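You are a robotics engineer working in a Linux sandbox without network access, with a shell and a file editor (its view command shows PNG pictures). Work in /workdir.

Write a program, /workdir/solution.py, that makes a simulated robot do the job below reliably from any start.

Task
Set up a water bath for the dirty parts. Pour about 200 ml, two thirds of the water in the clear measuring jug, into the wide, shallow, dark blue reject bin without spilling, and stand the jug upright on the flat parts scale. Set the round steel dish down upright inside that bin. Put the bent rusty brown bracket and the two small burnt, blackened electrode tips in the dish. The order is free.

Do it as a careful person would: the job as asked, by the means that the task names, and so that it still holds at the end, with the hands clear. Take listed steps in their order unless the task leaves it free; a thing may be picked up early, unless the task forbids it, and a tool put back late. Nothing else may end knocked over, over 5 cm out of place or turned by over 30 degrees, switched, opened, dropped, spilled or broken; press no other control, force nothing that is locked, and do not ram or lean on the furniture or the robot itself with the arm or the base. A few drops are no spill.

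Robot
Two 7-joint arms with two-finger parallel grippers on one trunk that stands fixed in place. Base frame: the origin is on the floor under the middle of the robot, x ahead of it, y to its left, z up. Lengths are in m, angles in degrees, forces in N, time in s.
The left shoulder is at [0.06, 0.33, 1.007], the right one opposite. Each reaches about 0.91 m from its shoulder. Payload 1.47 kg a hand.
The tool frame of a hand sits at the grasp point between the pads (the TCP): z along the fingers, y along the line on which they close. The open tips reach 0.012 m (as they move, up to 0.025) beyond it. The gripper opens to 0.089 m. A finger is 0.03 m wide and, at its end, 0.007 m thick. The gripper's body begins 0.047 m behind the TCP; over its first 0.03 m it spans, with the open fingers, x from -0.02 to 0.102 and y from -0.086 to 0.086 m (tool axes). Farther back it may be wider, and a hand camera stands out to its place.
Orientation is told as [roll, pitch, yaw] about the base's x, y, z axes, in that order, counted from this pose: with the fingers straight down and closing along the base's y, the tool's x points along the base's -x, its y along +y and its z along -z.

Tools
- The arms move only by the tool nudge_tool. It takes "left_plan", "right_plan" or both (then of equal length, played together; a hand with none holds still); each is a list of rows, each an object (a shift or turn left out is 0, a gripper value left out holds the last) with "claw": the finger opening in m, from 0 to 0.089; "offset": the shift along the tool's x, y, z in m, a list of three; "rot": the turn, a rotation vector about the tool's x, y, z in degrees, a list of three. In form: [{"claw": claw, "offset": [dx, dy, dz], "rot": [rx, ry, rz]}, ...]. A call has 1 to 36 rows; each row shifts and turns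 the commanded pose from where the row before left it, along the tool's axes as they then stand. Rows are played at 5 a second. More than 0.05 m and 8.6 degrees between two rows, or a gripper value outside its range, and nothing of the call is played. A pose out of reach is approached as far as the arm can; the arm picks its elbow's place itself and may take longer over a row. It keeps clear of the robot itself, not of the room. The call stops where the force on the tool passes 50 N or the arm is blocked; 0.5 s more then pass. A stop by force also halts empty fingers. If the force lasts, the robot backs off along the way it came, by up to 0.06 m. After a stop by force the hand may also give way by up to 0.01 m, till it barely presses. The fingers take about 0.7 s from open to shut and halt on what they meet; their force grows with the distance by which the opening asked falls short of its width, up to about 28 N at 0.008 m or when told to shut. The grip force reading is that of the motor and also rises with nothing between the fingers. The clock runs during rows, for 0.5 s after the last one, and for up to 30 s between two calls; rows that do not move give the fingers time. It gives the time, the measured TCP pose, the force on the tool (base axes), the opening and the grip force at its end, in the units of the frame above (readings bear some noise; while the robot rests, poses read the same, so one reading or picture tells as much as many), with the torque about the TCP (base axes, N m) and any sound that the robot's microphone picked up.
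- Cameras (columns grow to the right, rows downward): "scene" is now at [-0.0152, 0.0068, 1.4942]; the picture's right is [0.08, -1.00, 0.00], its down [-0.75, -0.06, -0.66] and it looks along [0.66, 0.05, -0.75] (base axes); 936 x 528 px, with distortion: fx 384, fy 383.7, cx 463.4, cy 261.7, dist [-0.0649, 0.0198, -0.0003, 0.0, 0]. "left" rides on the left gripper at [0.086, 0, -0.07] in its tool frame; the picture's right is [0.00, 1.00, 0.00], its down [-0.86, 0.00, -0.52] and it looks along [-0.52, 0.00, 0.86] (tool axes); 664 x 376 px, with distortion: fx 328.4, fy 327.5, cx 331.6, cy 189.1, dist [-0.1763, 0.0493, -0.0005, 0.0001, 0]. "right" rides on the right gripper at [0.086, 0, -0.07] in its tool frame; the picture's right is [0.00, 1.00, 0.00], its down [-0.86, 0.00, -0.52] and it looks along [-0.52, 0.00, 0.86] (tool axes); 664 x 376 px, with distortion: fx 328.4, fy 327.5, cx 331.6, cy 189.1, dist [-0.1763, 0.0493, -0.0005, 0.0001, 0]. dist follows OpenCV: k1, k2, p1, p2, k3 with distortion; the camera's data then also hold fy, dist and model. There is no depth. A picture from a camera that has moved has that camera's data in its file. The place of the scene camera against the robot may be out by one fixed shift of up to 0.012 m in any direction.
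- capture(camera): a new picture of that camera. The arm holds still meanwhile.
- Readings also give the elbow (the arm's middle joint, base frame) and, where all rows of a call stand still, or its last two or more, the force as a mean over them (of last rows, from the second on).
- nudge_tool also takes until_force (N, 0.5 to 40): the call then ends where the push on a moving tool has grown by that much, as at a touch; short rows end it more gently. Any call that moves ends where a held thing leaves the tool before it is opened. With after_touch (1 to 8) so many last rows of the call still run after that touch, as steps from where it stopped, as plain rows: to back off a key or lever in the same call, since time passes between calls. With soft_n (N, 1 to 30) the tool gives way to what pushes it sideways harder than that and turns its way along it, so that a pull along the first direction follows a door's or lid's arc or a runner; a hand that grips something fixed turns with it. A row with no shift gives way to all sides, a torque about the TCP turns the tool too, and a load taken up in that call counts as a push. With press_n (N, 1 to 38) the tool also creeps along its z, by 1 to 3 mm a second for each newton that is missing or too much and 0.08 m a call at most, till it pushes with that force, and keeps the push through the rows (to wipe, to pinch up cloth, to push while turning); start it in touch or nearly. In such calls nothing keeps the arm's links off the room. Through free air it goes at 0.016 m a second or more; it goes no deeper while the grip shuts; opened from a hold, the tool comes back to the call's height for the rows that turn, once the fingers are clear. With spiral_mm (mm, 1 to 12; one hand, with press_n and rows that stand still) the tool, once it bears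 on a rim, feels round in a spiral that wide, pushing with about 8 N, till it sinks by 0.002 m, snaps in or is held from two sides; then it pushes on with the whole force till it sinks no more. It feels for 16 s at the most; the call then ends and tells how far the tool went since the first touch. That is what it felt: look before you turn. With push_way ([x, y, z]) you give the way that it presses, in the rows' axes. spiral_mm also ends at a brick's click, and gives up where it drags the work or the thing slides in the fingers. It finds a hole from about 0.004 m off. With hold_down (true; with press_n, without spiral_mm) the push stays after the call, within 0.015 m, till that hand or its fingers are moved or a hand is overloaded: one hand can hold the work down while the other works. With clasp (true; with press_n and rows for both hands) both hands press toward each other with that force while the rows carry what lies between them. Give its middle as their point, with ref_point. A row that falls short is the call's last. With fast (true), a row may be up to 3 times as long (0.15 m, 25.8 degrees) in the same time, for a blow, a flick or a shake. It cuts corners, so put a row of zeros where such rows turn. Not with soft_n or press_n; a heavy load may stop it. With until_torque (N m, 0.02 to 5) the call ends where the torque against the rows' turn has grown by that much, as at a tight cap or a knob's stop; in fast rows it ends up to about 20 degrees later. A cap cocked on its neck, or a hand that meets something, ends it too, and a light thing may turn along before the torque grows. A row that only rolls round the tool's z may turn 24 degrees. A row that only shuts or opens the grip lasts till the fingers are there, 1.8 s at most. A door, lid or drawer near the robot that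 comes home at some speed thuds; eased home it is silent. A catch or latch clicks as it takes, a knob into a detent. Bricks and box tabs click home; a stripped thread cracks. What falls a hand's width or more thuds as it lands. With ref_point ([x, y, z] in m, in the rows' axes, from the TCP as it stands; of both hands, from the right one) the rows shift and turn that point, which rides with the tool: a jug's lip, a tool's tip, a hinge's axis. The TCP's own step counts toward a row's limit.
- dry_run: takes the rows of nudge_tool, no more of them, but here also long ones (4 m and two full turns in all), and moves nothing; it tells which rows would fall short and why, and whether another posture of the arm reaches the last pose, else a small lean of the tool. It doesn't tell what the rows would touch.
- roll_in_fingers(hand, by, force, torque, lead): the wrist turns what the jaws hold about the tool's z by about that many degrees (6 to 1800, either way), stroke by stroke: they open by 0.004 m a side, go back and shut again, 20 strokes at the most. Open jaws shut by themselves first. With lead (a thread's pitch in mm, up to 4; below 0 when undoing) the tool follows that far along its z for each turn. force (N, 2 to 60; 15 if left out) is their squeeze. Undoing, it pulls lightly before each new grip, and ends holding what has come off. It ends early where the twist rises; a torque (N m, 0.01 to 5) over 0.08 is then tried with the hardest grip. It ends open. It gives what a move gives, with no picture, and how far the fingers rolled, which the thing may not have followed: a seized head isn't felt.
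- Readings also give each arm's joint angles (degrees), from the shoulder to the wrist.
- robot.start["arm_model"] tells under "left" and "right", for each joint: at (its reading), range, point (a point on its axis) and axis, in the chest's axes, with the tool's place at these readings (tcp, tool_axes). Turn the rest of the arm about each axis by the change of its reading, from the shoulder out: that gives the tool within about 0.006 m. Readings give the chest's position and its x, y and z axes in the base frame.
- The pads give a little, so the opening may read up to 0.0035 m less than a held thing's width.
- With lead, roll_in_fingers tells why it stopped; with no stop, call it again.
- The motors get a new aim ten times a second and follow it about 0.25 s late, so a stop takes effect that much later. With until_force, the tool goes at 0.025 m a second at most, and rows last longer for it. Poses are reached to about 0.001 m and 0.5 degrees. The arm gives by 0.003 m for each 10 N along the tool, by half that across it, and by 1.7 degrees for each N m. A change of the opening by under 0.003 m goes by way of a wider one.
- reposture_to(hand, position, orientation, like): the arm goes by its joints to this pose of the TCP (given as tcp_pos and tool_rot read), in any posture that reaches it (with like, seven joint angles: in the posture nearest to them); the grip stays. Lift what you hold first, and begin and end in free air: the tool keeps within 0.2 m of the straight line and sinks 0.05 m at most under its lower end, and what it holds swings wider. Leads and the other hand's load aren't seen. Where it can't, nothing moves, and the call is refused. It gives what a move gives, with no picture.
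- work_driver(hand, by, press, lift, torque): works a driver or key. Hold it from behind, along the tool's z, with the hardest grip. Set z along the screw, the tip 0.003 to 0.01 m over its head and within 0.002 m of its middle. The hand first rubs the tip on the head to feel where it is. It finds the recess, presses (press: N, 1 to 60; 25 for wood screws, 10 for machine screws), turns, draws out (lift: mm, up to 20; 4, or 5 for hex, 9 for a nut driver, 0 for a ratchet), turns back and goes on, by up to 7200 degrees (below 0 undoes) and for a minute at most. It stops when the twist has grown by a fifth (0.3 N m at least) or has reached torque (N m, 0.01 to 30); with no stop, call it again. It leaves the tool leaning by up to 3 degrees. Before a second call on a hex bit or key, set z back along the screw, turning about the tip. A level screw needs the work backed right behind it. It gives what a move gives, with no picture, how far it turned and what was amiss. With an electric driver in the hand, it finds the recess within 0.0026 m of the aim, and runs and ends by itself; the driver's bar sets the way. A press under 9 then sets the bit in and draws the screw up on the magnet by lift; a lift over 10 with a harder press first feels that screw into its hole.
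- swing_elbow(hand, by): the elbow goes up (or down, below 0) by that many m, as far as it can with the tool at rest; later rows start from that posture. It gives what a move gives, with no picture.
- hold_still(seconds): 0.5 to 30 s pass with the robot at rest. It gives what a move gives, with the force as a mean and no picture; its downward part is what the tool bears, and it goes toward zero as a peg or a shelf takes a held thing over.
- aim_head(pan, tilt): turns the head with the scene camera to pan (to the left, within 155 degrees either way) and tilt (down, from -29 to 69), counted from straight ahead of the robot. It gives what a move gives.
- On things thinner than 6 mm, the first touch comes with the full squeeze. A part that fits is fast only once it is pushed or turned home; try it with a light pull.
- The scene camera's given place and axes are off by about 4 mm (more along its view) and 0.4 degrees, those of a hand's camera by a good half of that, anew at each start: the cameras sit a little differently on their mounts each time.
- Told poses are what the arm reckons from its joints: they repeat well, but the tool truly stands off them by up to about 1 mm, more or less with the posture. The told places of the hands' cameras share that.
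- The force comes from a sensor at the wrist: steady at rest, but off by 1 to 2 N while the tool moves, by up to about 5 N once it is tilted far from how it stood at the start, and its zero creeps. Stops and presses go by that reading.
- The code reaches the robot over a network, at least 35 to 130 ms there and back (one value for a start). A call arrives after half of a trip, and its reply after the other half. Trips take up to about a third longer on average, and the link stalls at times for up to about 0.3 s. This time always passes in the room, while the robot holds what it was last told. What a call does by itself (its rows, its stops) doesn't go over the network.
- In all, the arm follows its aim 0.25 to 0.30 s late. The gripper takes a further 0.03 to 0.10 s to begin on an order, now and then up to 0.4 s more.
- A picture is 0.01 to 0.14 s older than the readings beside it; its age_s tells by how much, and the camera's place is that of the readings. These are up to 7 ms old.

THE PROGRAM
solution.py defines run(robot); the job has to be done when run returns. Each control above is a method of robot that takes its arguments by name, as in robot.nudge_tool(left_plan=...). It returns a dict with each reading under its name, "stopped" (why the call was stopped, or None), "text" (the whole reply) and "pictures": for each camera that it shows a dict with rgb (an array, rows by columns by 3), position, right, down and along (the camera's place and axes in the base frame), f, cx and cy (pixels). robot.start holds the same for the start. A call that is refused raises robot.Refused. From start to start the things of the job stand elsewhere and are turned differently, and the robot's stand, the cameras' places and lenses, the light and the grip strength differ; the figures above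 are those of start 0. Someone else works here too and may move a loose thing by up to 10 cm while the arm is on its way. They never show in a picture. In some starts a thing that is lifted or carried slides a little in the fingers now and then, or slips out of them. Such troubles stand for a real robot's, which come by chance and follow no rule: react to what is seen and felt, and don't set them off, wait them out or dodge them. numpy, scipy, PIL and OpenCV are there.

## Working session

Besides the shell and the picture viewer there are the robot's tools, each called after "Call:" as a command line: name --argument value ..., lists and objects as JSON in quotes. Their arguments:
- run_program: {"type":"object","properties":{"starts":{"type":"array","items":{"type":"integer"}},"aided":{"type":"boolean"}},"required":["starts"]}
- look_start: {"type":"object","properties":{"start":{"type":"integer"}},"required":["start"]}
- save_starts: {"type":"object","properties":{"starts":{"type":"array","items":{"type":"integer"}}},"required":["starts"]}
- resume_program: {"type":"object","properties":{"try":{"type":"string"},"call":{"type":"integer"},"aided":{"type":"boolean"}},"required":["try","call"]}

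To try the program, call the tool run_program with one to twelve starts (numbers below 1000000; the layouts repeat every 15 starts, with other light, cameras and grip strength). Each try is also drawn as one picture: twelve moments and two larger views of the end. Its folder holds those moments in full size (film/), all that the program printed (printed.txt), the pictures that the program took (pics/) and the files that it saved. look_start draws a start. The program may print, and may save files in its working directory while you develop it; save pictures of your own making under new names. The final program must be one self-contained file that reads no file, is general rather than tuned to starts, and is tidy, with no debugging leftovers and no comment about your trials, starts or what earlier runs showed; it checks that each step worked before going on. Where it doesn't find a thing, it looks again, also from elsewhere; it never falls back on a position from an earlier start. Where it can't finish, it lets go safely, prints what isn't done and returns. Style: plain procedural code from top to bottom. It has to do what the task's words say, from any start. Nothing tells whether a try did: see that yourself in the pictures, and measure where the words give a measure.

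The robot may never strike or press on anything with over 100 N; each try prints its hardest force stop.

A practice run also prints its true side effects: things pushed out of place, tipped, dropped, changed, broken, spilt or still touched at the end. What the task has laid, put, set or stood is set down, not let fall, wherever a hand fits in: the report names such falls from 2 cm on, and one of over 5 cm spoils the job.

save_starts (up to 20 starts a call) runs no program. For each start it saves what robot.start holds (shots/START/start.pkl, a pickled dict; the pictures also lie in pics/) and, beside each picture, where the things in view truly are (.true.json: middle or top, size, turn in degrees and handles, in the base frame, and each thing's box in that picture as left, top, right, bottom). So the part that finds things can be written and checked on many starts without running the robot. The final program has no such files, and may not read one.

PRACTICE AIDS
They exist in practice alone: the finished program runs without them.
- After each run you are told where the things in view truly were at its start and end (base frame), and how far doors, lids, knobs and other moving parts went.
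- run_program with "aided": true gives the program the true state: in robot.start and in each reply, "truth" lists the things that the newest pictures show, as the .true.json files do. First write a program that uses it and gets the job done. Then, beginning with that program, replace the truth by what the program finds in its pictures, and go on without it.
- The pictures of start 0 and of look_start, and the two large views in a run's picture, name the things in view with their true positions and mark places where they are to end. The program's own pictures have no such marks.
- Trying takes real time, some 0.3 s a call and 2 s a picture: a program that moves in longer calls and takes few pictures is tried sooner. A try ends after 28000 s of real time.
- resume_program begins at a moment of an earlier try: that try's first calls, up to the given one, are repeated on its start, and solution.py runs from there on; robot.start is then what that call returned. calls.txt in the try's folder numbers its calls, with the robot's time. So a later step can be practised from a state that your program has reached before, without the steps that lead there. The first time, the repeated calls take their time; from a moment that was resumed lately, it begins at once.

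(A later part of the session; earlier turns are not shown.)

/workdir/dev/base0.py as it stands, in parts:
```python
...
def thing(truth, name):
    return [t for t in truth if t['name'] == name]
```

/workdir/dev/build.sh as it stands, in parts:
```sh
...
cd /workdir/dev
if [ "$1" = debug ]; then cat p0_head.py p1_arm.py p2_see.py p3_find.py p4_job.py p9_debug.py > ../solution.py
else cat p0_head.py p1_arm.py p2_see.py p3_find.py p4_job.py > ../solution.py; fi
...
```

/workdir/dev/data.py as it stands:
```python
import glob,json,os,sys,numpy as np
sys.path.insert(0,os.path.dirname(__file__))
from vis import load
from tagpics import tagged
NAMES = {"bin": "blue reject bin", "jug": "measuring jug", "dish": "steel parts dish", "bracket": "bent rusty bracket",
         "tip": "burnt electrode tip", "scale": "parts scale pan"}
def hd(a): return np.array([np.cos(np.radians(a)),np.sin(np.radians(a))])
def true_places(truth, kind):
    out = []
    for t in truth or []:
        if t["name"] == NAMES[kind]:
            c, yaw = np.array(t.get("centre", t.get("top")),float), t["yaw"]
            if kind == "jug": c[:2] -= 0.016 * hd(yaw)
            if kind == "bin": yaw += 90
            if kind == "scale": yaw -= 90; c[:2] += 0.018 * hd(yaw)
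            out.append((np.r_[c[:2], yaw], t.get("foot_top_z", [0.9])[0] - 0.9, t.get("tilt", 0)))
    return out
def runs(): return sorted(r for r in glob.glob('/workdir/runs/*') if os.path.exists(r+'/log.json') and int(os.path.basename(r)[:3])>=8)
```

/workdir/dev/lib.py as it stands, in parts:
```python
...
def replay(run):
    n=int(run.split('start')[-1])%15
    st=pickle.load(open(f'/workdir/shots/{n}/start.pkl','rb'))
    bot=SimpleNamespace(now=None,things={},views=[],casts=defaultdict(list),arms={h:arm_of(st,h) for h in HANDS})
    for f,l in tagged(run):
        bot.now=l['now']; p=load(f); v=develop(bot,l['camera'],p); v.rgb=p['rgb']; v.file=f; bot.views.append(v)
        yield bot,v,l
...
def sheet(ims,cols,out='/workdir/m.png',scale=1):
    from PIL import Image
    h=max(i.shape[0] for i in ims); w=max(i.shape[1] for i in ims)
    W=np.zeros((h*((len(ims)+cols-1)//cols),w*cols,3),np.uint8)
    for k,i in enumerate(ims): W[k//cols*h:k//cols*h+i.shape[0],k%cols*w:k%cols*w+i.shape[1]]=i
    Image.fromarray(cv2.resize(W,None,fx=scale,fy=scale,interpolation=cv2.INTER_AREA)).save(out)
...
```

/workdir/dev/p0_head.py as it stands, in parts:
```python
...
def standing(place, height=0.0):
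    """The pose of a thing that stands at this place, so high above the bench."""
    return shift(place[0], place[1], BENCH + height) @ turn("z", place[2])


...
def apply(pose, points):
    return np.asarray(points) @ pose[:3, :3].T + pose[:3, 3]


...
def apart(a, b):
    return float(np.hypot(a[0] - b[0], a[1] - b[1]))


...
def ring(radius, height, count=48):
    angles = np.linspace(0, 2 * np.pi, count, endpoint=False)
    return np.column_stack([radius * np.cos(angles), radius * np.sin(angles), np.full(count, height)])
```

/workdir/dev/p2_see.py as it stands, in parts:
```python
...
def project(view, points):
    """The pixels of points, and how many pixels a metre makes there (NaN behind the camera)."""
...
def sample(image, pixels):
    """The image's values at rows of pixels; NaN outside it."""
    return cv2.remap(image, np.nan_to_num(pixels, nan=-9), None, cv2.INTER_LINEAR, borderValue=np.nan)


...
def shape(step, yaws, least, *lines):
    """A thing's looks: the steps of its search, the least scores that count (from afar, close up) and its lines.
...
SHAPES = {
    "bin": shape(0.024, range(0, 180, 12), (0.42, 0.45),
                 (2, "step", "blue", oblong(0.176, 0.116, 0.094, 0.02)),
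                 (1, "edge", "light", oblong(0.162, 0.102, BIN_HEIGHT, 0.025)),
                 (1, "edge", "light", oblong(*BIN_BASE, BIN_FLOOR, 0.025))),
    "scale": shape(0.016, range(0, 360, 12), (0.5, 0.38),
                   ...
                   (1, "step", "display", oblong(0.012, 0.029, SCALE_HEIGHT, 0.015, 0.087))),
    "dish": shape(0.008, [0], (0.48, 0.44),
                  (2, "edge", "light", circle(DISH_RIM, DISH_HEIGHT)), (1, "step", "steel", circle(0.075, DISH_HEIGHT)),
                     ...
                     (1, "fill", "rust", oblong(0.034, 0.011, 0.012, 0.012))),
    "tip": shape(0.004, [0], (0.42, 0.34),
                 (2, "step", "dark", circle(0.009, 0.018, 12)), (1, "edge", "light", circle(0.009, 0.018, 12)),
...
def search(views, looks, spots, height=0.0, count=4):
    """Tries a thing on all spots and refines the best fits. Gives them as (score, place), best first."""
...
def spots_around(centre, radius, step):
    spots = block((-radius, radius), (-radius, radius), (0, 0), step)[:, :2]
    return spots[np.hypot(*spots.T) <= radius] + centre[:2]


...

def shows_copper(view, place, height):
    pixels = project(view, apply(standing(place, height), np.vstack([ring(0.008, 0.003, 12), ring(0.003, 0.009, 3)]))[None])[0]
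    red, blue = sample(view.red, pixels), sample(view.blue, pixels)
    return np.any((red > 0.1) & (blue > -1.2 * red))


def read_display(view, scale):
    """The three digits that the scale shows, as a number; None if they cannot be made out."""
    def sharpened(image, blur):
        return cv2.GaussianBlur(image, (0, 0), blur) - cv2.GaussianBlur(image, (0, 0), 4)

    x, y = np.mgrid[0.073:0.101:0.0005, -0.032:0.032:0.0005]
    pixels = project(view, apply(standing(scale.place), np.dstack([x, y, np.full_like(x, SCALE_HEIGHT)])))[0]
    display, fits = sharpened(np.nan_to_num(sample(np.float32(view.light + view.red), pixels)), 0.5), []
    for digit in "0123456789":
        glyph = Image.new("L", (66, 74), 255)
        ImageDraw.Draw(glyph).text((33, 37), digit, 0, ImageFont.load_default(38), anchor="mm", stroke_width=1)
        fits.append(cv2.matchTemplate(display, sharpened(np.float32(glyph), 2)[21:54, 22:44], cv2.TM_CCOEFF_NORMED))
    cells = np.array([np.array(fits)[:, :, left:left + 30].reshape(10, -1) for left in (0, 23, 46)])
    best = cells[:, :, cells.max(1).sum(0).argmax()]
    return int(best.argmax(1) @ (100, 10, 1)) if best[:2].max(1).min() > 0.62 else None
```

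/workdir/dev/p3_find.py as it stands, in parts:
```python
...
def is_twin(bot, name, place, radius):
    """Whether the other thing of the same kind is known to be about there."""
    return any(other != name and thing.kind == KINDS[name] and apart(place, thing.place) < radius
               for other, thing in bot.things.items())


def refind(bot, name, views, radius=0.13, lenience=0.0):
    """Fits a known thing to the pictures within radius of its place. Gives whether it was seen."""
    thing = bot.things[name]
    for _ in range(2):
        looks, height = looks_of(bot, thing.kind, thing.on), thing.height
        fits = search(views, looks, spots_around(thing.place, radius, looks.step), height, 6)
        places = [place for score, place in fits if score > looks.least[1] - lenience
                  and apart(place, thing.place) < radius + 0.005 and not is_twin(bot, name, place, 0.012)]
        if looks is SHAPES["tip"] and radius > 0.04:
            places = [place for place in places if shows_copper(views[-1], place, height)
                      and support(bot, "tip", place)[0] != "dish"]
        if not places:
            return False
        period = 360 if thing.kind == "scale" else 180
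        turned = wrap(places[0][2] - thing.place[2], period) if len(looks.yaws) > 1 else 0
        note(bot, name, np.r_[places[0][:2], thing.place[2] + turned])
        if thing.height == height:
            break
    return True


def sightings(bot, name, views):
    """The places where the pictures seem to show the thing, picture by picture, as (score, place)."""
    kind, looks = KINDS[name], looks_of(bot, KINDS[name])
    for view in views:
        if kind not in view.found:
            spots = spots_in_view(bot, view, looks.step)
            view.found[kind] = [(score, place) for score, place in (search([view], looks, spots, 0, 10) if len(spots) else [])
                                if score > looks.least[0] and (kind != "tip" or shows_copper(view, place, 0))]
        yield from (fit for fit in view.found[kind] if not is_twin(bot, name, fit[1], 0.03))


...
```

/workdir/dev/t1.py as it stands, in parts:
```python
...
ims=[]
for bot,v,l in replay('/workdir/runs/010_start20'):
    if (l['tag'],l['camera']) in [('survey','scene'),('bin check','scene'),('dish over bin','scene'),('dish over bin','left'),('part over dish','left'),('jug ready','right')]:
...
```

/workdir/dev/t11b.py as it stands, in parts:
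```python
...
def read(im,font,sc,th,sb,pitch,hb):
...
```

View /workdir/m.png

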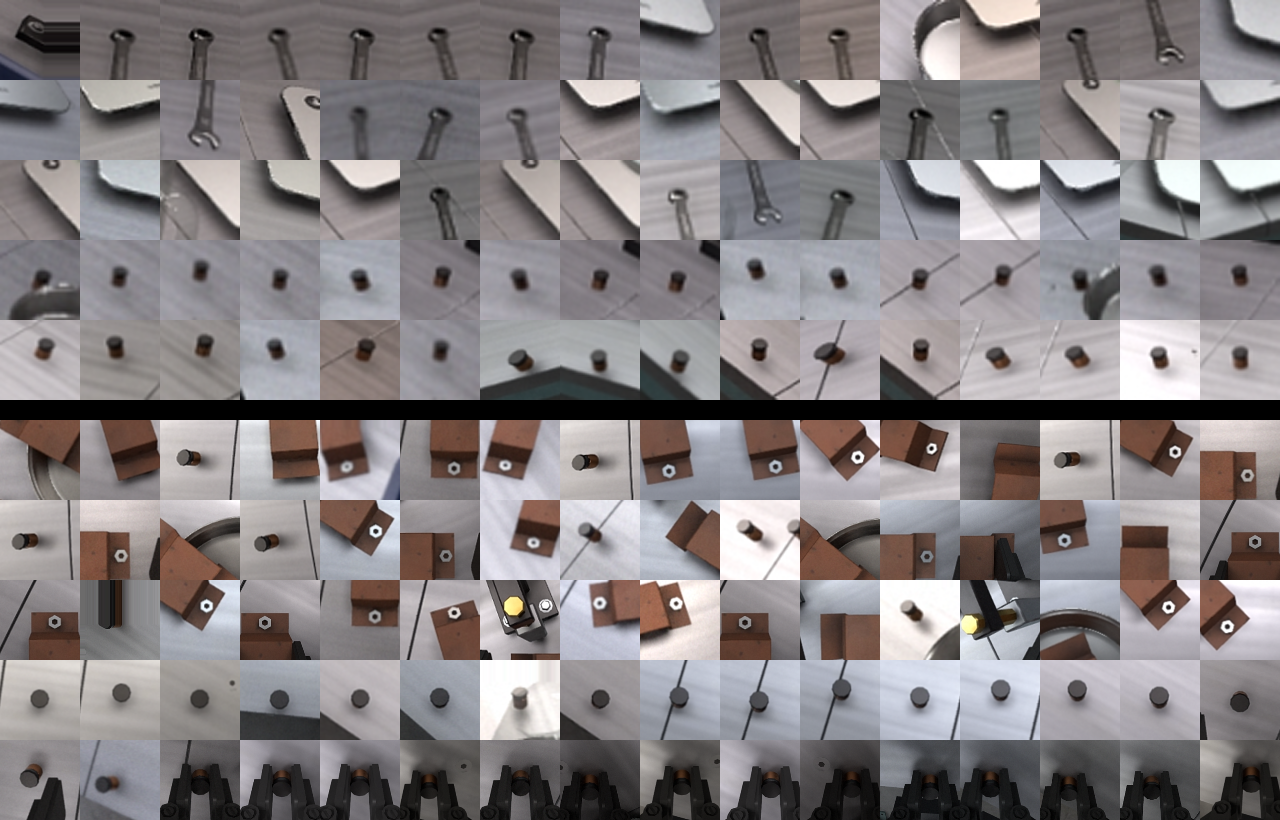

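```bash
cd /workdir/dev; cat > tipfeat2.py <<'EOF'
from tipfeat import *
for r in rows:
    n,sc=r['n'],r['sc']
    def S(im,P): return sample(im,np.float32(P*sc+n)[None])[0]
    P=ring(0.021,0,24)[:,:2]
    r['free']=float(np.mean((S(r['light'],P)>r['inner']+0.35)&(S(r['red'],P)<0.1)))
    r['cop']=float(r['cop']); r['s']=float(r['s'])
H=[r for r in rows if r['tag']!='part shut']
F=[r for r in H if r['lab']==0 and r['free']>=0.62 and r['cop']>0.08 and r['s']>0.33]; F.sort(key=lambda r:-r['free'])
print(len(F),[(round(r['s'],2),round(r['free'],2),round(r['cop'],2)) for r in F[:64]])
G=[r for r in H if r['lab']==0 and r['free']>=0.9 and r['cop']<=0.08]; G.sort(key=lambda r:-r['s'])
print(len(G),[(round(r['s'],2),round(r['free'],2),round(r['cop'],2),round(float(r['hole']),2)) for r in G[:16]])
T=[r for r in H if r['lab']==1]; T.sort(key=lambda r:r['free'])
print([(round(r['s'],2),round(r['free'],2),round(r['cop'],2),r['cam'][0]) for r in T[:16]])
sheet([cv2.resize(r['rgb'],(80,80),interpolation=cv2.INTER_CUBIC) for r in (F+F[-1:]*64)[:64]+(G+G[-1:]*16)[:16]+T[:16]],16)
EOF
python tipfeat2.py
```

```text
189 [(0.39, 1.0, 0.08), (0.44, 1.0, 0.12), (0.58, 1.0, 0.49), (0.45, 1.0, 0.09), (0.41, 1.0, 0.1), (0.38, 0.96, 0.08), (0.46, 0.96, 0.19), (0.43, 0.96, 0.15), (0.43, 0.96, 0.15), (0.6, 0.96, 0.36), (0.53, 0.96, 0.11), (0.54, 0.96, 0.1), (0.47, 0.92, 0.1), (0.34, 0.92, 0.12), (0.48, 0.92, 0.21), (0.37, 0.92, 0.12), (0.5, 0.92, 0.1), (0.38, 0.92, 0.11), (0.5, 0.92, 0.45), (0.47, 0.92, 0.13), (0.61, 0.92, 0.15), (0.39, 0.88, 0.09), (0.37, 0.88, 0.09), (0.51, 0.88, 0.1), (0.39, 0.88, 0.09), (0.39, 0.88, 0.12), (0.37, 0.88, 0.08), (0.52, 0.88, 0.4), (0.45, 0.88, 0.16), (0.37, 0.88, 0.16), (0.37, 0.88, 0.17), (0.39, 0.88, 0.12), (0.42, 0.88, 0.08), (0.34, 0.88, 0.15), (0.42, 0.88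, 0.09), (0.35, 0.88, 0.19), (0.61, 0.88, 0.08), (0.4, 0.88, 0.12), (0.42, 0.88, 0.42), (0.47, 0.88, 0.41), (0.43, 0.88, 0.12), (0.44, 0.88, 0.08), (0.44, 0.88, 0.29), (0.37, 0.88, 0.1), (0.41, 0.88, 0.43), (0.34, 0.88, 0.16), (0.36, 0.88, 0.48), (0.49, 0.88, 0.4), (0.35, 0.88, 0.19), (0.35, 0.88, 0.16), (0.36, 0.88, 0.17), (0.44, 0.83, 0.09), (0.39, 0.83, 0.08), (0.33, 0.83, 0.16), (0.37, 0.83, 0.16), (0.42, 0.83, 0.1), (0.34, 0.83, 0.23), (0.33, 0.83, 0.11), (0.41, 0.83, 0.09), (0.39, 0.83, 0.09), (0.35, 0.83, 0.34), (0.38, 0.83, 0.09), (0.39, 0.83, 0.21), (0.34, 0.83, 0.09)]
76 [(0.71, 0.92, 0.02, 0.28), (0.71, 1.0, 0.0, 0.33), (0.67, 0.92, 0.07, 0.38), (0.65, 0.92, 0.02, 0.19), (0.64, 0.92, 0.02, 0.18), (0.64, 1.0, -0.0, 0.43), (0.63, 0.92, 0.03, 0.28), (0.63, 1.0, -0.0, 0.31), (0.63, 1.0, -0.0, 0.39), (0.62, 1.0, 0.0, 0.43), (0.62, 1.0, -0.0, 0.39), (0.61, 1.0, 0.0, 0.42), (0.61, 1.0, 0.01, 0.44), (0.61, 1.0, -0.0, 0.29), (0.61, 1.0, 0.0, 0.37), (0.6, 1.0, -0.0, 0.27)]
[(0.48, 0.0, 0.34, 's'), (0.48, 0.0, 0.37, 's'), (0.45, 0.0, 0.36, 's'), (0.37, 0.04, 0.38, 'l'), (0.47, 0.42, 0.42, 'l'), (0.51, 0.67, 0.43, 'l'), (0.51, 0.67, 0.29, 's'), (0.44, 0.71, 0.38, 's'), (0.35, 0.75, 0.32, 'r'), (0.61, 0.75, 0.05, 'l'), (0.52, 0.79, 0.42, 'l'), (0.6, 0.79, 0.39, 's'), (0.62, 0.79, 0.37, 's'), (0.51, 0.79, 0.44, 'l'), (0.58, 0.83, 0.42, 'l'), (0.74, 0.83, 0.38, 'l')]
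```

View /workdir/m.png

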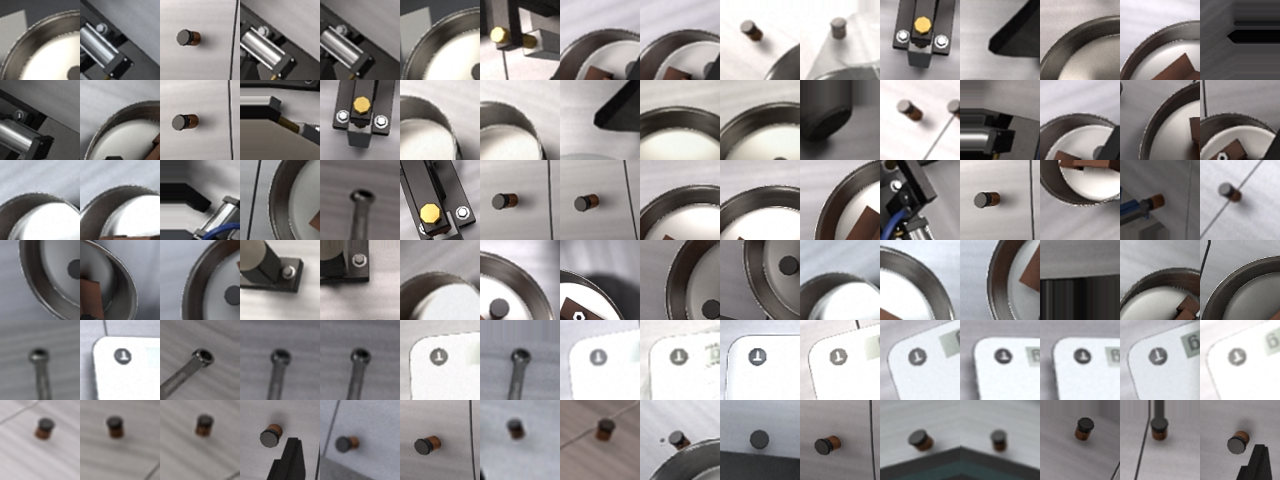

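```bash
cd /workdir/dev; cat > tipfeat2.py <<'EOF'
from tipfeat import *
for r in rows:
    n,sc=r['n'],r['sc']
    def S(im,P): return sample(im,np.float32(P*sc+n)[None])[0]
    P=ring(0.024,0,24)[:,:2]
    L,R=S(r['light'],P),S(r['red'],P)
    r['free']=float(np.mean((np.abs(L-np.median(L))<0.25)&(R<0.08)))*float(np.median(L)>-0.8)
    r['cop']=float(r['cop']); r['s']=float(r['s'])
    r['e']=r['s']+0.6*r['free']+1.2*np.clip(r['cop'],0,0.25)
H=[r for r in rows if r['tag']!='part shut']
F=[r for r in H if r['lab']==0]; F.sort(key=lambda r:-r['e'])
f=lambda r:(round(float(r['e']),2),round(r['s'],2),round(r['free'],2),round(r['cop'],2))
print(*[f(r) for r in F[:64]])
T=[r for r in H if r['lab']==1]; T.sort(key=lambda r:r['e'])
print(len(T),*[f(r) for r in T[:32]])
sheet([cv2.resize(r['rgb'],(80,80),interpolation=cv2.INTER_CUBIC) for r in (F+F[-1:]*64)[:64]+T[:32]],16)
EOF
python tipfeat2.py
```

```text
(1.5, 0.6, 1.0, 0.36) (1.48, 0.58, 1.0, 0.49) (1.43, 0.53, 1.0, 0.3) (1.42, 0.52, 1.0, 0.29) (1.39, 0.49, 1.0, 0.4) (1.38, 0.48, 1.0, 0.31) (1.37, 0.52, 0.92, 0.4) (1.37, 0.52, 0.92, 0.48) (1.35, 0.5, 0.92, 0.45) (1.34, 0.47, 0.96, 0.41) (1.34, 0.47, 0.96, 0.24) (1.31, 0.41, 1.0, 0.26) (1.3, 0.43, 0.96, 0.26) (1.3, 0.67, 0.92, 0.07) (1.3, 0.71, 0.92, 0.03) (1.29, 0.7, 0.92, 0.03) (1.29, 0.69, 0.92, 0.04) (1.29, 0.41, 0.96, 0.43) (1.28, 0.71, 0.92, 0.02) (1.27, 0.39, 1.0, 0.24) (1.27, 0.65, 0.96, 0.04) (1.27, 0.37, 1.0, 0.27) (1.27, 0.42, 0.92, 0.42) (1.27, 0.69, 0.92, 0.02) (1.26, 0.67, 0.92, 0.04) (1.26, 0.43, 0.96, 0.21) (1.26, 0.66, 0.88, 0.06) (1.26, 0.66, 1.0, -0.0) (1.26, 0.61, 0.92, 0.08) (1.26, 0.71, 0.92, 0.0) (1.26, 0.45, 1.0, 0.17) (1.26, 0.37, 1.0, 0.24) (1.26, 0.67, 0.96, 0.01) (1.25, 0.66, 0.92, 0.04) (1.25, 0.46, 0.96, 0.18) (1.25, 0.68, 0.92, 0.02) (1.25, 0.67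, 0.88, 0.05) (1.25, 0.65, 0.96, 0.02) (1.24, 0.45, 1.0, 0.16) (1.24, 0.39, 0.92, 0.31) (1.24, 0.65, 0.96, 0.02) (1.24, 0.42, 1.0, 0.18) (1.24, 0.34, 1.0, 0.25) (1.24, 0.64, 1.0, -0.0) (1.24, 0.53, 0.96, 0.11) (1.24, 0.37, 1.0, 0.23) (1.23, 0.63, 0.96, 0.03) (1.23, 0.66, 0.92, 0.02) (1.23, 0.63, 1.0, -0.0) (1.23, 0.63, 1.0, -0.0) (1.23, 0.62, 0.92, 0.05) (1.23, 0.38, 0.92, 0.27) (1.22, 0.65, 0.92, 0.02) (1.22, 0.63, 0.96, 0.01) (1.22, 0.63, 0.92, 0.03) (1.22, 0.58, 0.92, 0.07) (1.22, 0.6, 1.0, 0.02) (1.22, 0.66, 0.92, 0.01) (1.22, 0.4, 0.96, 0.2) (1.22, 0.62, 1.0, -0.0) (1.22, 0.61, 1.0, 0.0) (1.21, 0.64, 0.92, 0.02) (1.21, 0.36, 0.96, 0.23) (1.21, 0.64, 0.92, 0.02)
257 (1.04, 0.34, 0.67, 0.38) (1.05, 0.35, 0.67, 0.32) (1.07, 0.61, 0.67, 0.05) (1.11, 0.36, 0.75, 0.43) (1.11, 0.39, 0.71, 0.44) (1.12, 0.37, 0.75, 0.38) (1.13, 0.35, 0.79, 0.45) (1.16, 0.52, 1.0, 0.04) (1.17, 0.45, 0.71, 0.34) (1.18, 0.38, 0.83, 0.45) (1.21, 0.48, 0.71, 0.34) (1.21, 0.39, 0.88, 0.42) (1.23, 0.58, 0.58, 0.42) (1.24, 0.39, 0.92, 0.46) (1.24, 0.49, 0.75, 0.33) (1.25, 0.53, 0.71, 0.45) (1.26, 0.56, 0.67, 0.37) (1.26, 0.51, 0.75, 0.32) (1.26, 0.46, 0.83, 0.36) (1.26, 0.52, 0.75, 0.24) (1.26, 0.46, 0.83, 0.41) (1.26, 0.61, 0.88, 0.11) (1.27, 0.45, 0.88, 0.36) (1.28, 0.49, 0.96, 0.18) (1.3, 0.55, 0.75, 0.34) (1.3, 0.48, 0.88, 0.48) (1.3, 0.6, 0.67, 0.43) (1.31, 0.51, 0.83, 0.42) (1.32, 0.44, 0.96, 0.38) (1.32, 0.57, 0.75, 0.3) (1.32, 0.57, 0.75, 0.32) (1.32, 0.5, 0.88, 0.43)
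```

View /workdir/m.png

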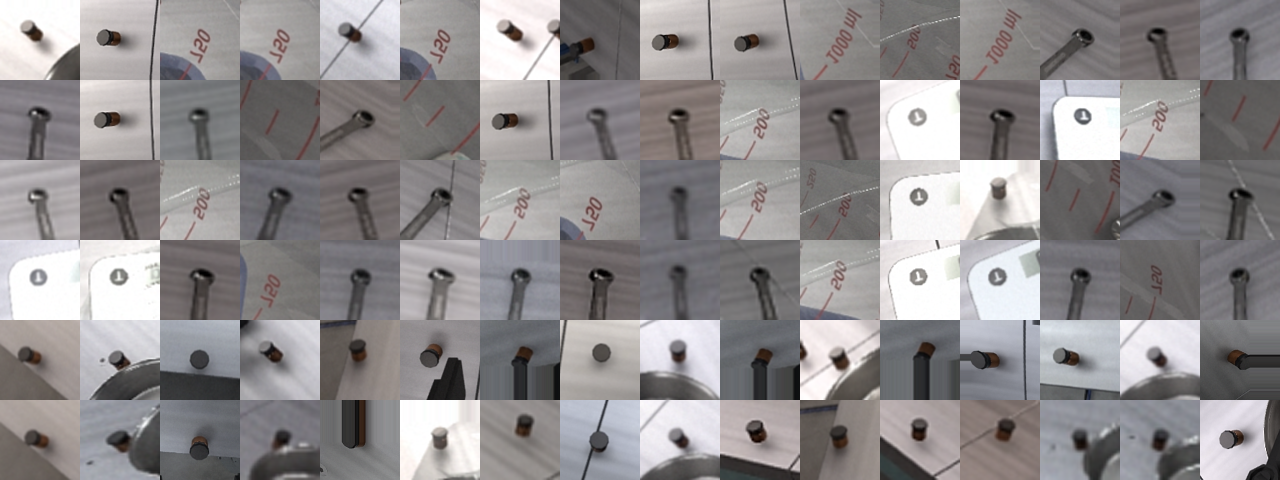

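```bash
cd /workdir/dev; cat > tipfeat2.py <<'EOF'
from tipfeat import *
for r in rows:
    n,sc=r['n'],r['sc']
    def S(im,P): return sample(im,np.float32(P*sc+n)[None])[0]
    P=ring(0.024,0,24)[:,:2]; D=spots_around(np.zeros(2),0.013,0.001)
    L,R=S(r['light'],P),S(r['red'],P); g=np.median(L)
    r['free']=float(np.mean((np.abs(L-g)<0.25)&(R<0.08)))*float(g>-0.8)
    r['dark']=float(np.mean(S(r['light'],D)<g-0.4))
    r['even']=float(np.ptp(S(r['light'],spots_around(np.zeros(2),0.005,0.001))))
    r['cop']=float(r['cop']); r['s']=float(r['s'])
    r['ok']=r['free']>0.55 and r['dark']>0.25 and (r['cop']>0.1 or r['even']<0.2)
H=[r for r in rows if r['tag']!='part shut']
F=[r for r in H if r['lab']==0 and r['ok']]; F.sort(key=lambda r:-r['s'])
f=lambda r:(round(r['s'],2),round(r['free'],2),round(r['cop'],2),round(r['dark'],2),round(r['even'],2))
print(len(F),*[f(r) for r in F[:64]])
T=[r for r in H if r['lab']==1]; print(np.percentile([r['dark'] for r in T],[0,2,5,10,50])); T=[r for r in T if not r['ok']]
print(len(T),*[f(r) for r in T[:32]])
sheet([cv2.resize(r['rgb'],(80,80),interpolation=cv2.INTER_CUBIC) for r in (F+F[-1:]*64)[:64]+T[:32]],16)
EOF
python tipfeat2.py
```

```text
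170 (0.64, 0.67, 0.01, 0.64, 0.15) (0.63, 0.62, 0.01, 0.64, 0.2) (0.6, 1.0, 0.36, 0.44, 1.5) (0.58, 1.0, 0.49, 0.49, 1.54) (0.57, 0.96, 0.02, 0.37, 0.2) (0.55, 0.92, 0.02, 0.29, 0.2) (0.55, 0.92, 0.01, 0.25, 0.14) (0.53, 0.96, 0.11, 0.54, 0.79) (0.52, 0.92, 0.4, 0.41, 1.52) (0.52, 0.92, 0.02, 0.34, 0.2) (0.52, 0.62, 0.33, 0.54, 0.21) (0.51, 0.71, 0.1, 0.63, 1.17) (0.51, 0.71, 0.11, 0.37, 1.43) (0.51, 0.92, 0.03, 0.33, 0.19) (0.5, 0.92, 0.45, 0.41, 1.51) (0.5, 0.62, 0.36, 0.61, 0.14) (0.49, 1.0, 0.4, 0.41, 1.3) (0.49, 0.62, 0.4, 0.59, 0.16) (0.48, 0.71, 0.21, 0.72, 0.62) (0.48, 0.58, 0.26, 0.6, 0.75) (0.47, 0.62, 0.37, 0.72, 0.17) (0.47, 0.62, 0.38, 0.6, 0.14) (0.47, 0.67, 0.1, 0.84, 0.21) (0.47, 0.96, 0.41, 0.39, 1.3) (0.47, 0.79, 0.12, 0.35, 1.05) (0.47, 0.58, 0.37, 0.75, 0.26) (0.46, 0.75, 0.16, 0.58, 0.94) (0.46, 0.71, 0.12, 0.48, 1.39) (0.46, 0.62, 0.34, 0.59, 0.2) (0.46, 0.71, 0.15, 0.51, 1.5) (0.46, 0.62, 0.41, 0.69, 0.49) (0.46, 0.62, 0.38, 0.57, 0.17) (0.45, 0.58, 0.37, 0.62, 0.21) (0.45, 0.79, -0.01, 0.36, 0.16) (0.45, 0.71, 0.16, 0.67, 1.63) (0.45, 0.62, 0.36, 0.57, 0.16) (0.45, 0.67, 0.39, 0.56, 0.11) (0.45, 0.67, 0.28, 0.73, 0.1) (0.45, 0.71, 0.1, 0.46, 1.66) (0.45, 0.71, 0.45, 0.3, 0.96) (0.45, 0.75, 0.06, 0.58, 0.1) (0.45, 0.62, 0.37, 0.54, 1.36) (0.45, 0.67, 0.38, 0.49, 1.22) (0.45, 0.88, 0.02, 0.34, 0.15) (0.44, 0.79, 0.15, 0.39, 1.48) (0.44, 0.62, 0.12, 0.72, 1.11) (0.44, 0.71, 0.1, 0.46, 1.76) (0.44, 0.62, 0.34, 0.54, 1.6) (0.44, 0.67, 0.11, 0.46, 1.41) (0.44, 0.58, 0.29, 0.85, 0.18) (0.44, 0.75, 0.12, 0.3, 0.89) (0.44, 0.62, 0.37, 0.53, 0.19) (0.44, 0.58, 0.46, 0.8, 0.72) (0.44, 0.71, 0.11, 0.43, 1.82) (0.44, 0.71, 0.12, 0.6, 1.22) (0.44, 0.83, 0.03, 0.34, 0.19) (0.44, 0.67, 0.16, 0.45, 1.84) (0.44, 0.58, 0.36, 0.68, 0.15) (0.44, 0.71, 0.12, 0.49, 1.58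) (0.44, 0.71, 0.15, 0.47, 1.3) (0.43, 0.58, 0.37, 0.76, 0.23) (0.43, 0.71, 0.12, 0.88, 0.21) (0.43, 0.75, 0.15, 0.38, 1.35) (0.43, 0.75, 0.15, 0.76, 0.36)
[0.229 0.331 0.369 0.417 0.598]
2 (0.52, 1.0, 0.04, 0.44, 0.66) (0.45, 0.88, 0.36, 0.23, 0.6)
```

View /workdir/m.png

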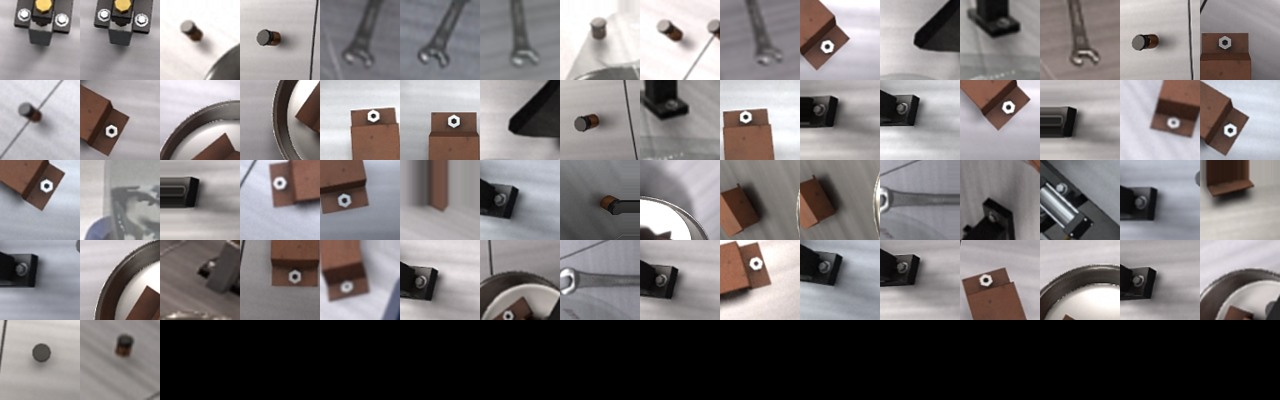

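```bash
cd /workdir/dev; cat > tipfeat2.py <<'EOF'
from tipfeat import *
rays=np.stack([ring(rad,0,24)[:,:2] for rad in np.arange(0.012,0.027,0.002)])
D=spots_around(np.zeros(2),0.013,0.001)
for r in rows:
    n,sc=r['n'],r['sc']
    def S(im,P): return sample(im,np.float32(P*sc+n))
    L=S(r['light'],rays); g=np.percentile(L,70)
    r['free']=float(np.mean(np.any((L>max(g,-0.6)-0.25)&(S(r['red'],rays)<0.08),0)))
    r['dark']=float(np.mean(S(r['light'],D[None])<g-0.4))
    r['cop']=float(r['cop']); r['s']=float(r['s'])
    r['ok']=r['free']>0.8 and r['dark']>0.22 and (r['cop']>0.1 or r['s']>0.73)
H=[r for r in rows if r['tag']!='part shut']
F=[r for r in H if r['lab']==0 and r['ok'] and r['s']>0.38]; F.sort(key=lambda r:-r['s'])
f=lambda r:(round(r['s'],2),round(r['free'],2),round(r['cop'],2),round(r['dark'],2))
print(len(F),*[f(r) for r in F[:64]])
T=[r for r in H if r['lab']==1]; print(np.percentile([r['free'] for r in T],[0,2,5,10,50])); T=[r for r in T if not r['ok']]
print(len(T),*[f(r) for r in T[:32]])
sheet([cv2.resize(r['rgb'],(80,80),interpolation=cv2.INTER_CUBIC) for r in (F+F[-1:]*64)[:64]+T[:32]],16)
EOF
python tipfeat2.py
```

```text
16 (0.6, 1.0, 0.36, 0.45) (0.58, 1.0, 0.49, 0.49) (0.53, 1.0, 0.11, 0.53) (0.52, 1.0, 0.4, 0.41) (0.5, 0.96, 0.45, 0.43) (0.49, 1.0, 0.4, 0.42) (0.47, 0.83, 0.13, 0.57) (0.47, 1.0, 0.41, 0.4) (0.44, 0.83, 0.12, 0.61) (0.44, 0.83, 0.24, 0.68) (0.42, 0.83, 0.19, 0.75) (0.42, 1.0, 0.42, 0.42) (0.41, 1.0, 0.43, 0.46) (0.41, 0.83, 0.37, 0.55) (0.39, 0.83, 0.12, 0.48) (0.39, 0.83, 0.12, 0.53)
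[0.708 0.792 0.833 0.875 1.   ]
12 (0.52, 1.0, 0.04, 0.44) (0.45, 0.79, 0.34, 0.57) (0.51, 0.79, 0.32, 0.77) (0.57, 0.79, 0.3, 0.66) (0.35, 0.79, 0.32, 0.57) (0.56, 0.71, 0.37, 0.65) (0.34, 0.75, 0.38, 0.44) (0.6, 0.71, 0.43, 0.68) (0.39, 0.79, 0.44, 0.49) (0.61, 0.79, 0.05, 0.59) (0.65, 0.79, 0.45, 0.64) (0.58, 0.75, 0.42, 0.47)
```

View /workdir/m.png

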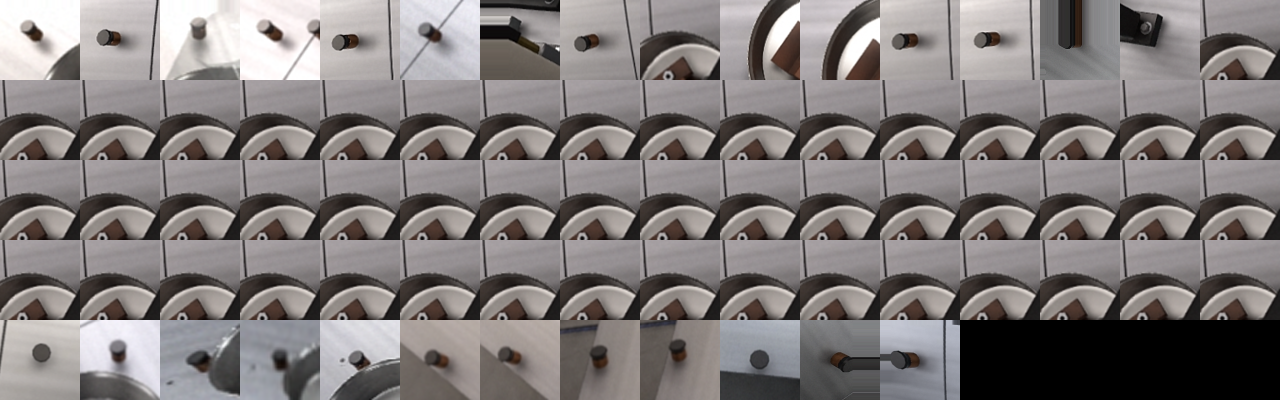

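```bash
cd /workdir/dev; python - <<'EOF'
p='p2_see.py'; s=open(p).read()
old=s[s.index('def shows_copper'):s.index('def read_display')]
new='''def tip_doubt(view, place, height):
    """How far a fit falls short of a small dark thing that stands by itself and has some copper in it."""
    middle, scale = project(view, apply(standing(place, height), [0, 0, 0.009]))
    disc = np.float32(middle + scale * spots_around(np.zeros(2), 0.013, 0.001)[None])
    rays = np.float32([middle + scale * ring(radius, 0, 24)[:, :2] for radius in np.arange(0.012, 0.027, 0.002)])
    around, red = np.nan_to_num(sample(view.light, rays), nan=-1), sample(view.red, disc)
    ground = max(np.percentile(around, 70), -0.6)
    alone = np.any((around > ground - 0.25) & (sample(view.red, rays) < 0.08), 0).mean()
    dark = np.mean(sample(view.light, disc) < ground - 0.4)
    copper = np.nan_to_num(np.minimum(red, 2.2 * red + sample(view.blue, disc))).max()
    return 1 - alone + (dark < 0.22) + np.interp(copper, (0.07, 0.14), (0.42, 0))


'''
s=s.replace(old,new)
s=s.replace('"tip": shape(0.004, [0], (0.42, 0.34),','"tip": shape(0.004, [0], (0.22, 0.34),').replace('"dish": shape(0.008, [0], (0.48, 0.44),','"dish": shape(0.008, [0], (0.42, 0.46),')
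open(p,'w').write(s)
p='p3_find.py'; s=open(p).read()
old=s[s.index('        places = [place for score, place in fits if score > looks.least[1]'):s.index('        if not places:')]
new='''        if looks is SHAPES["tip"] and radius > 0.04:
            fits = doubted(fits, views[-1], height)
        places = [place for score, place in fits if score > looks.least[1] - lenience
                  and apart(place, thing.place) < radius + 0.005 and not is_twin(bot, name, place, 0.012)]
'''
s=s.replace(old,new)
s=s.replace('''def refind(bot''','''def doubted(fits, view, height):
    """Fits of a tip, marked down as far as they could be something else, best first."""
    return sorted(((score - tip_doubt(view, place, height), place) for score, place in fits), key=lambda fit: -fit[0])


def refind(bot''')
old=s[s.index('            view.found[kind] = [(score'):s.index('        yield from (fit for fit')]
new='''            fits = search([view], looks, spots, 0, 10) if len(spots) else []
            fits = doubted(fits, view, 0) if kind == "tip" else fits
            view.found[kind] = [(score, place) for score, place in fits if score > looks.least[0]]
'''
s=s.replace(old,new)
open(p,'w').write(s)
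EOF
cat > carve.py <<'EOF'
from lib import *
import matplotlib
EOF
cat > carve.py <<'EOF'
from lib import *
ims=[]
for a in sys.argv[1:]:
    run,upto=a.split(':'); 
    for k,(bot,v,l) in enumerate(replay(glob.glob('/workdir/runs/'+run+'*')[0])):
        if k==1: first=v
        if k>=int(upto): break
    X,Y=np.meshgrid(np.arange(1.1,0.2,-0.0025),np.arange(0.9,-0.2,-0.0025),indexing='ij')
    top=np.zeros(X.shape)
    for z in np.arange(0.005,0.2,0.01):
        P=np.dstack([X,Y,np.full_like(X,0.9+z)]); free=np.zeros(X.shape,bool)
        for w in bot.views: free|=sample(w.bench,project(w,P)[0])>0.5
        top[~free]=z
    im=cv2.applyColorMap(np.uint8(top/0.2*255),cv2.COLORMAP_JET)[...,::-1]
    px=project(first,np.dstack([X,Y,np.full_like(X,0.9)]))[0]
    ims+= [cv2.remap(first.rgb,np.nan_to_num(px),None,cv2.INTER_LINEAR),im]
sheet(ims,4,scale=0.9)
EOF
python carve.py 011_start22:17 011_start23:14 011_start23:24 010_start16:16
```

```text
(no output)
```

View /workdir/m.png

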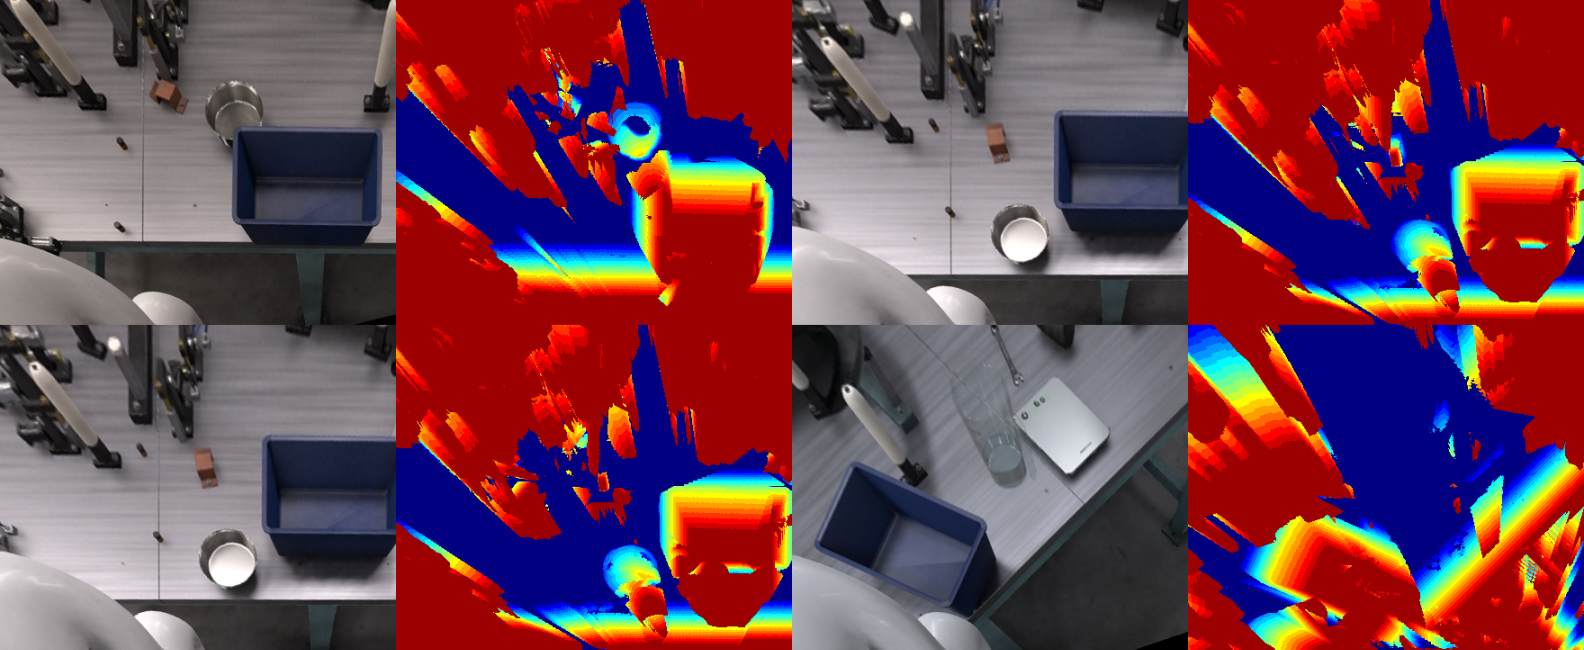

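```bash
cd /workdir/dev; python - <<'EOF'
s=open('carve.py').read()
s=s.replace("top=np.zeros(X.shape)","top=np.zeros(X.shape); col=np.ones(X.shape,bool)").replace("top[~free]=z","col&=~free; top[col]=z").replace("np.arange(0.005,0.2,0.01)","np.arange(0.005,0.2,0.02)")
open('carve2.py','w').write(s)
EOF
python carve2.py 011_start22:17 011_start23:14 011_start23:24 010_start15:20
```

```text
(no output)
```

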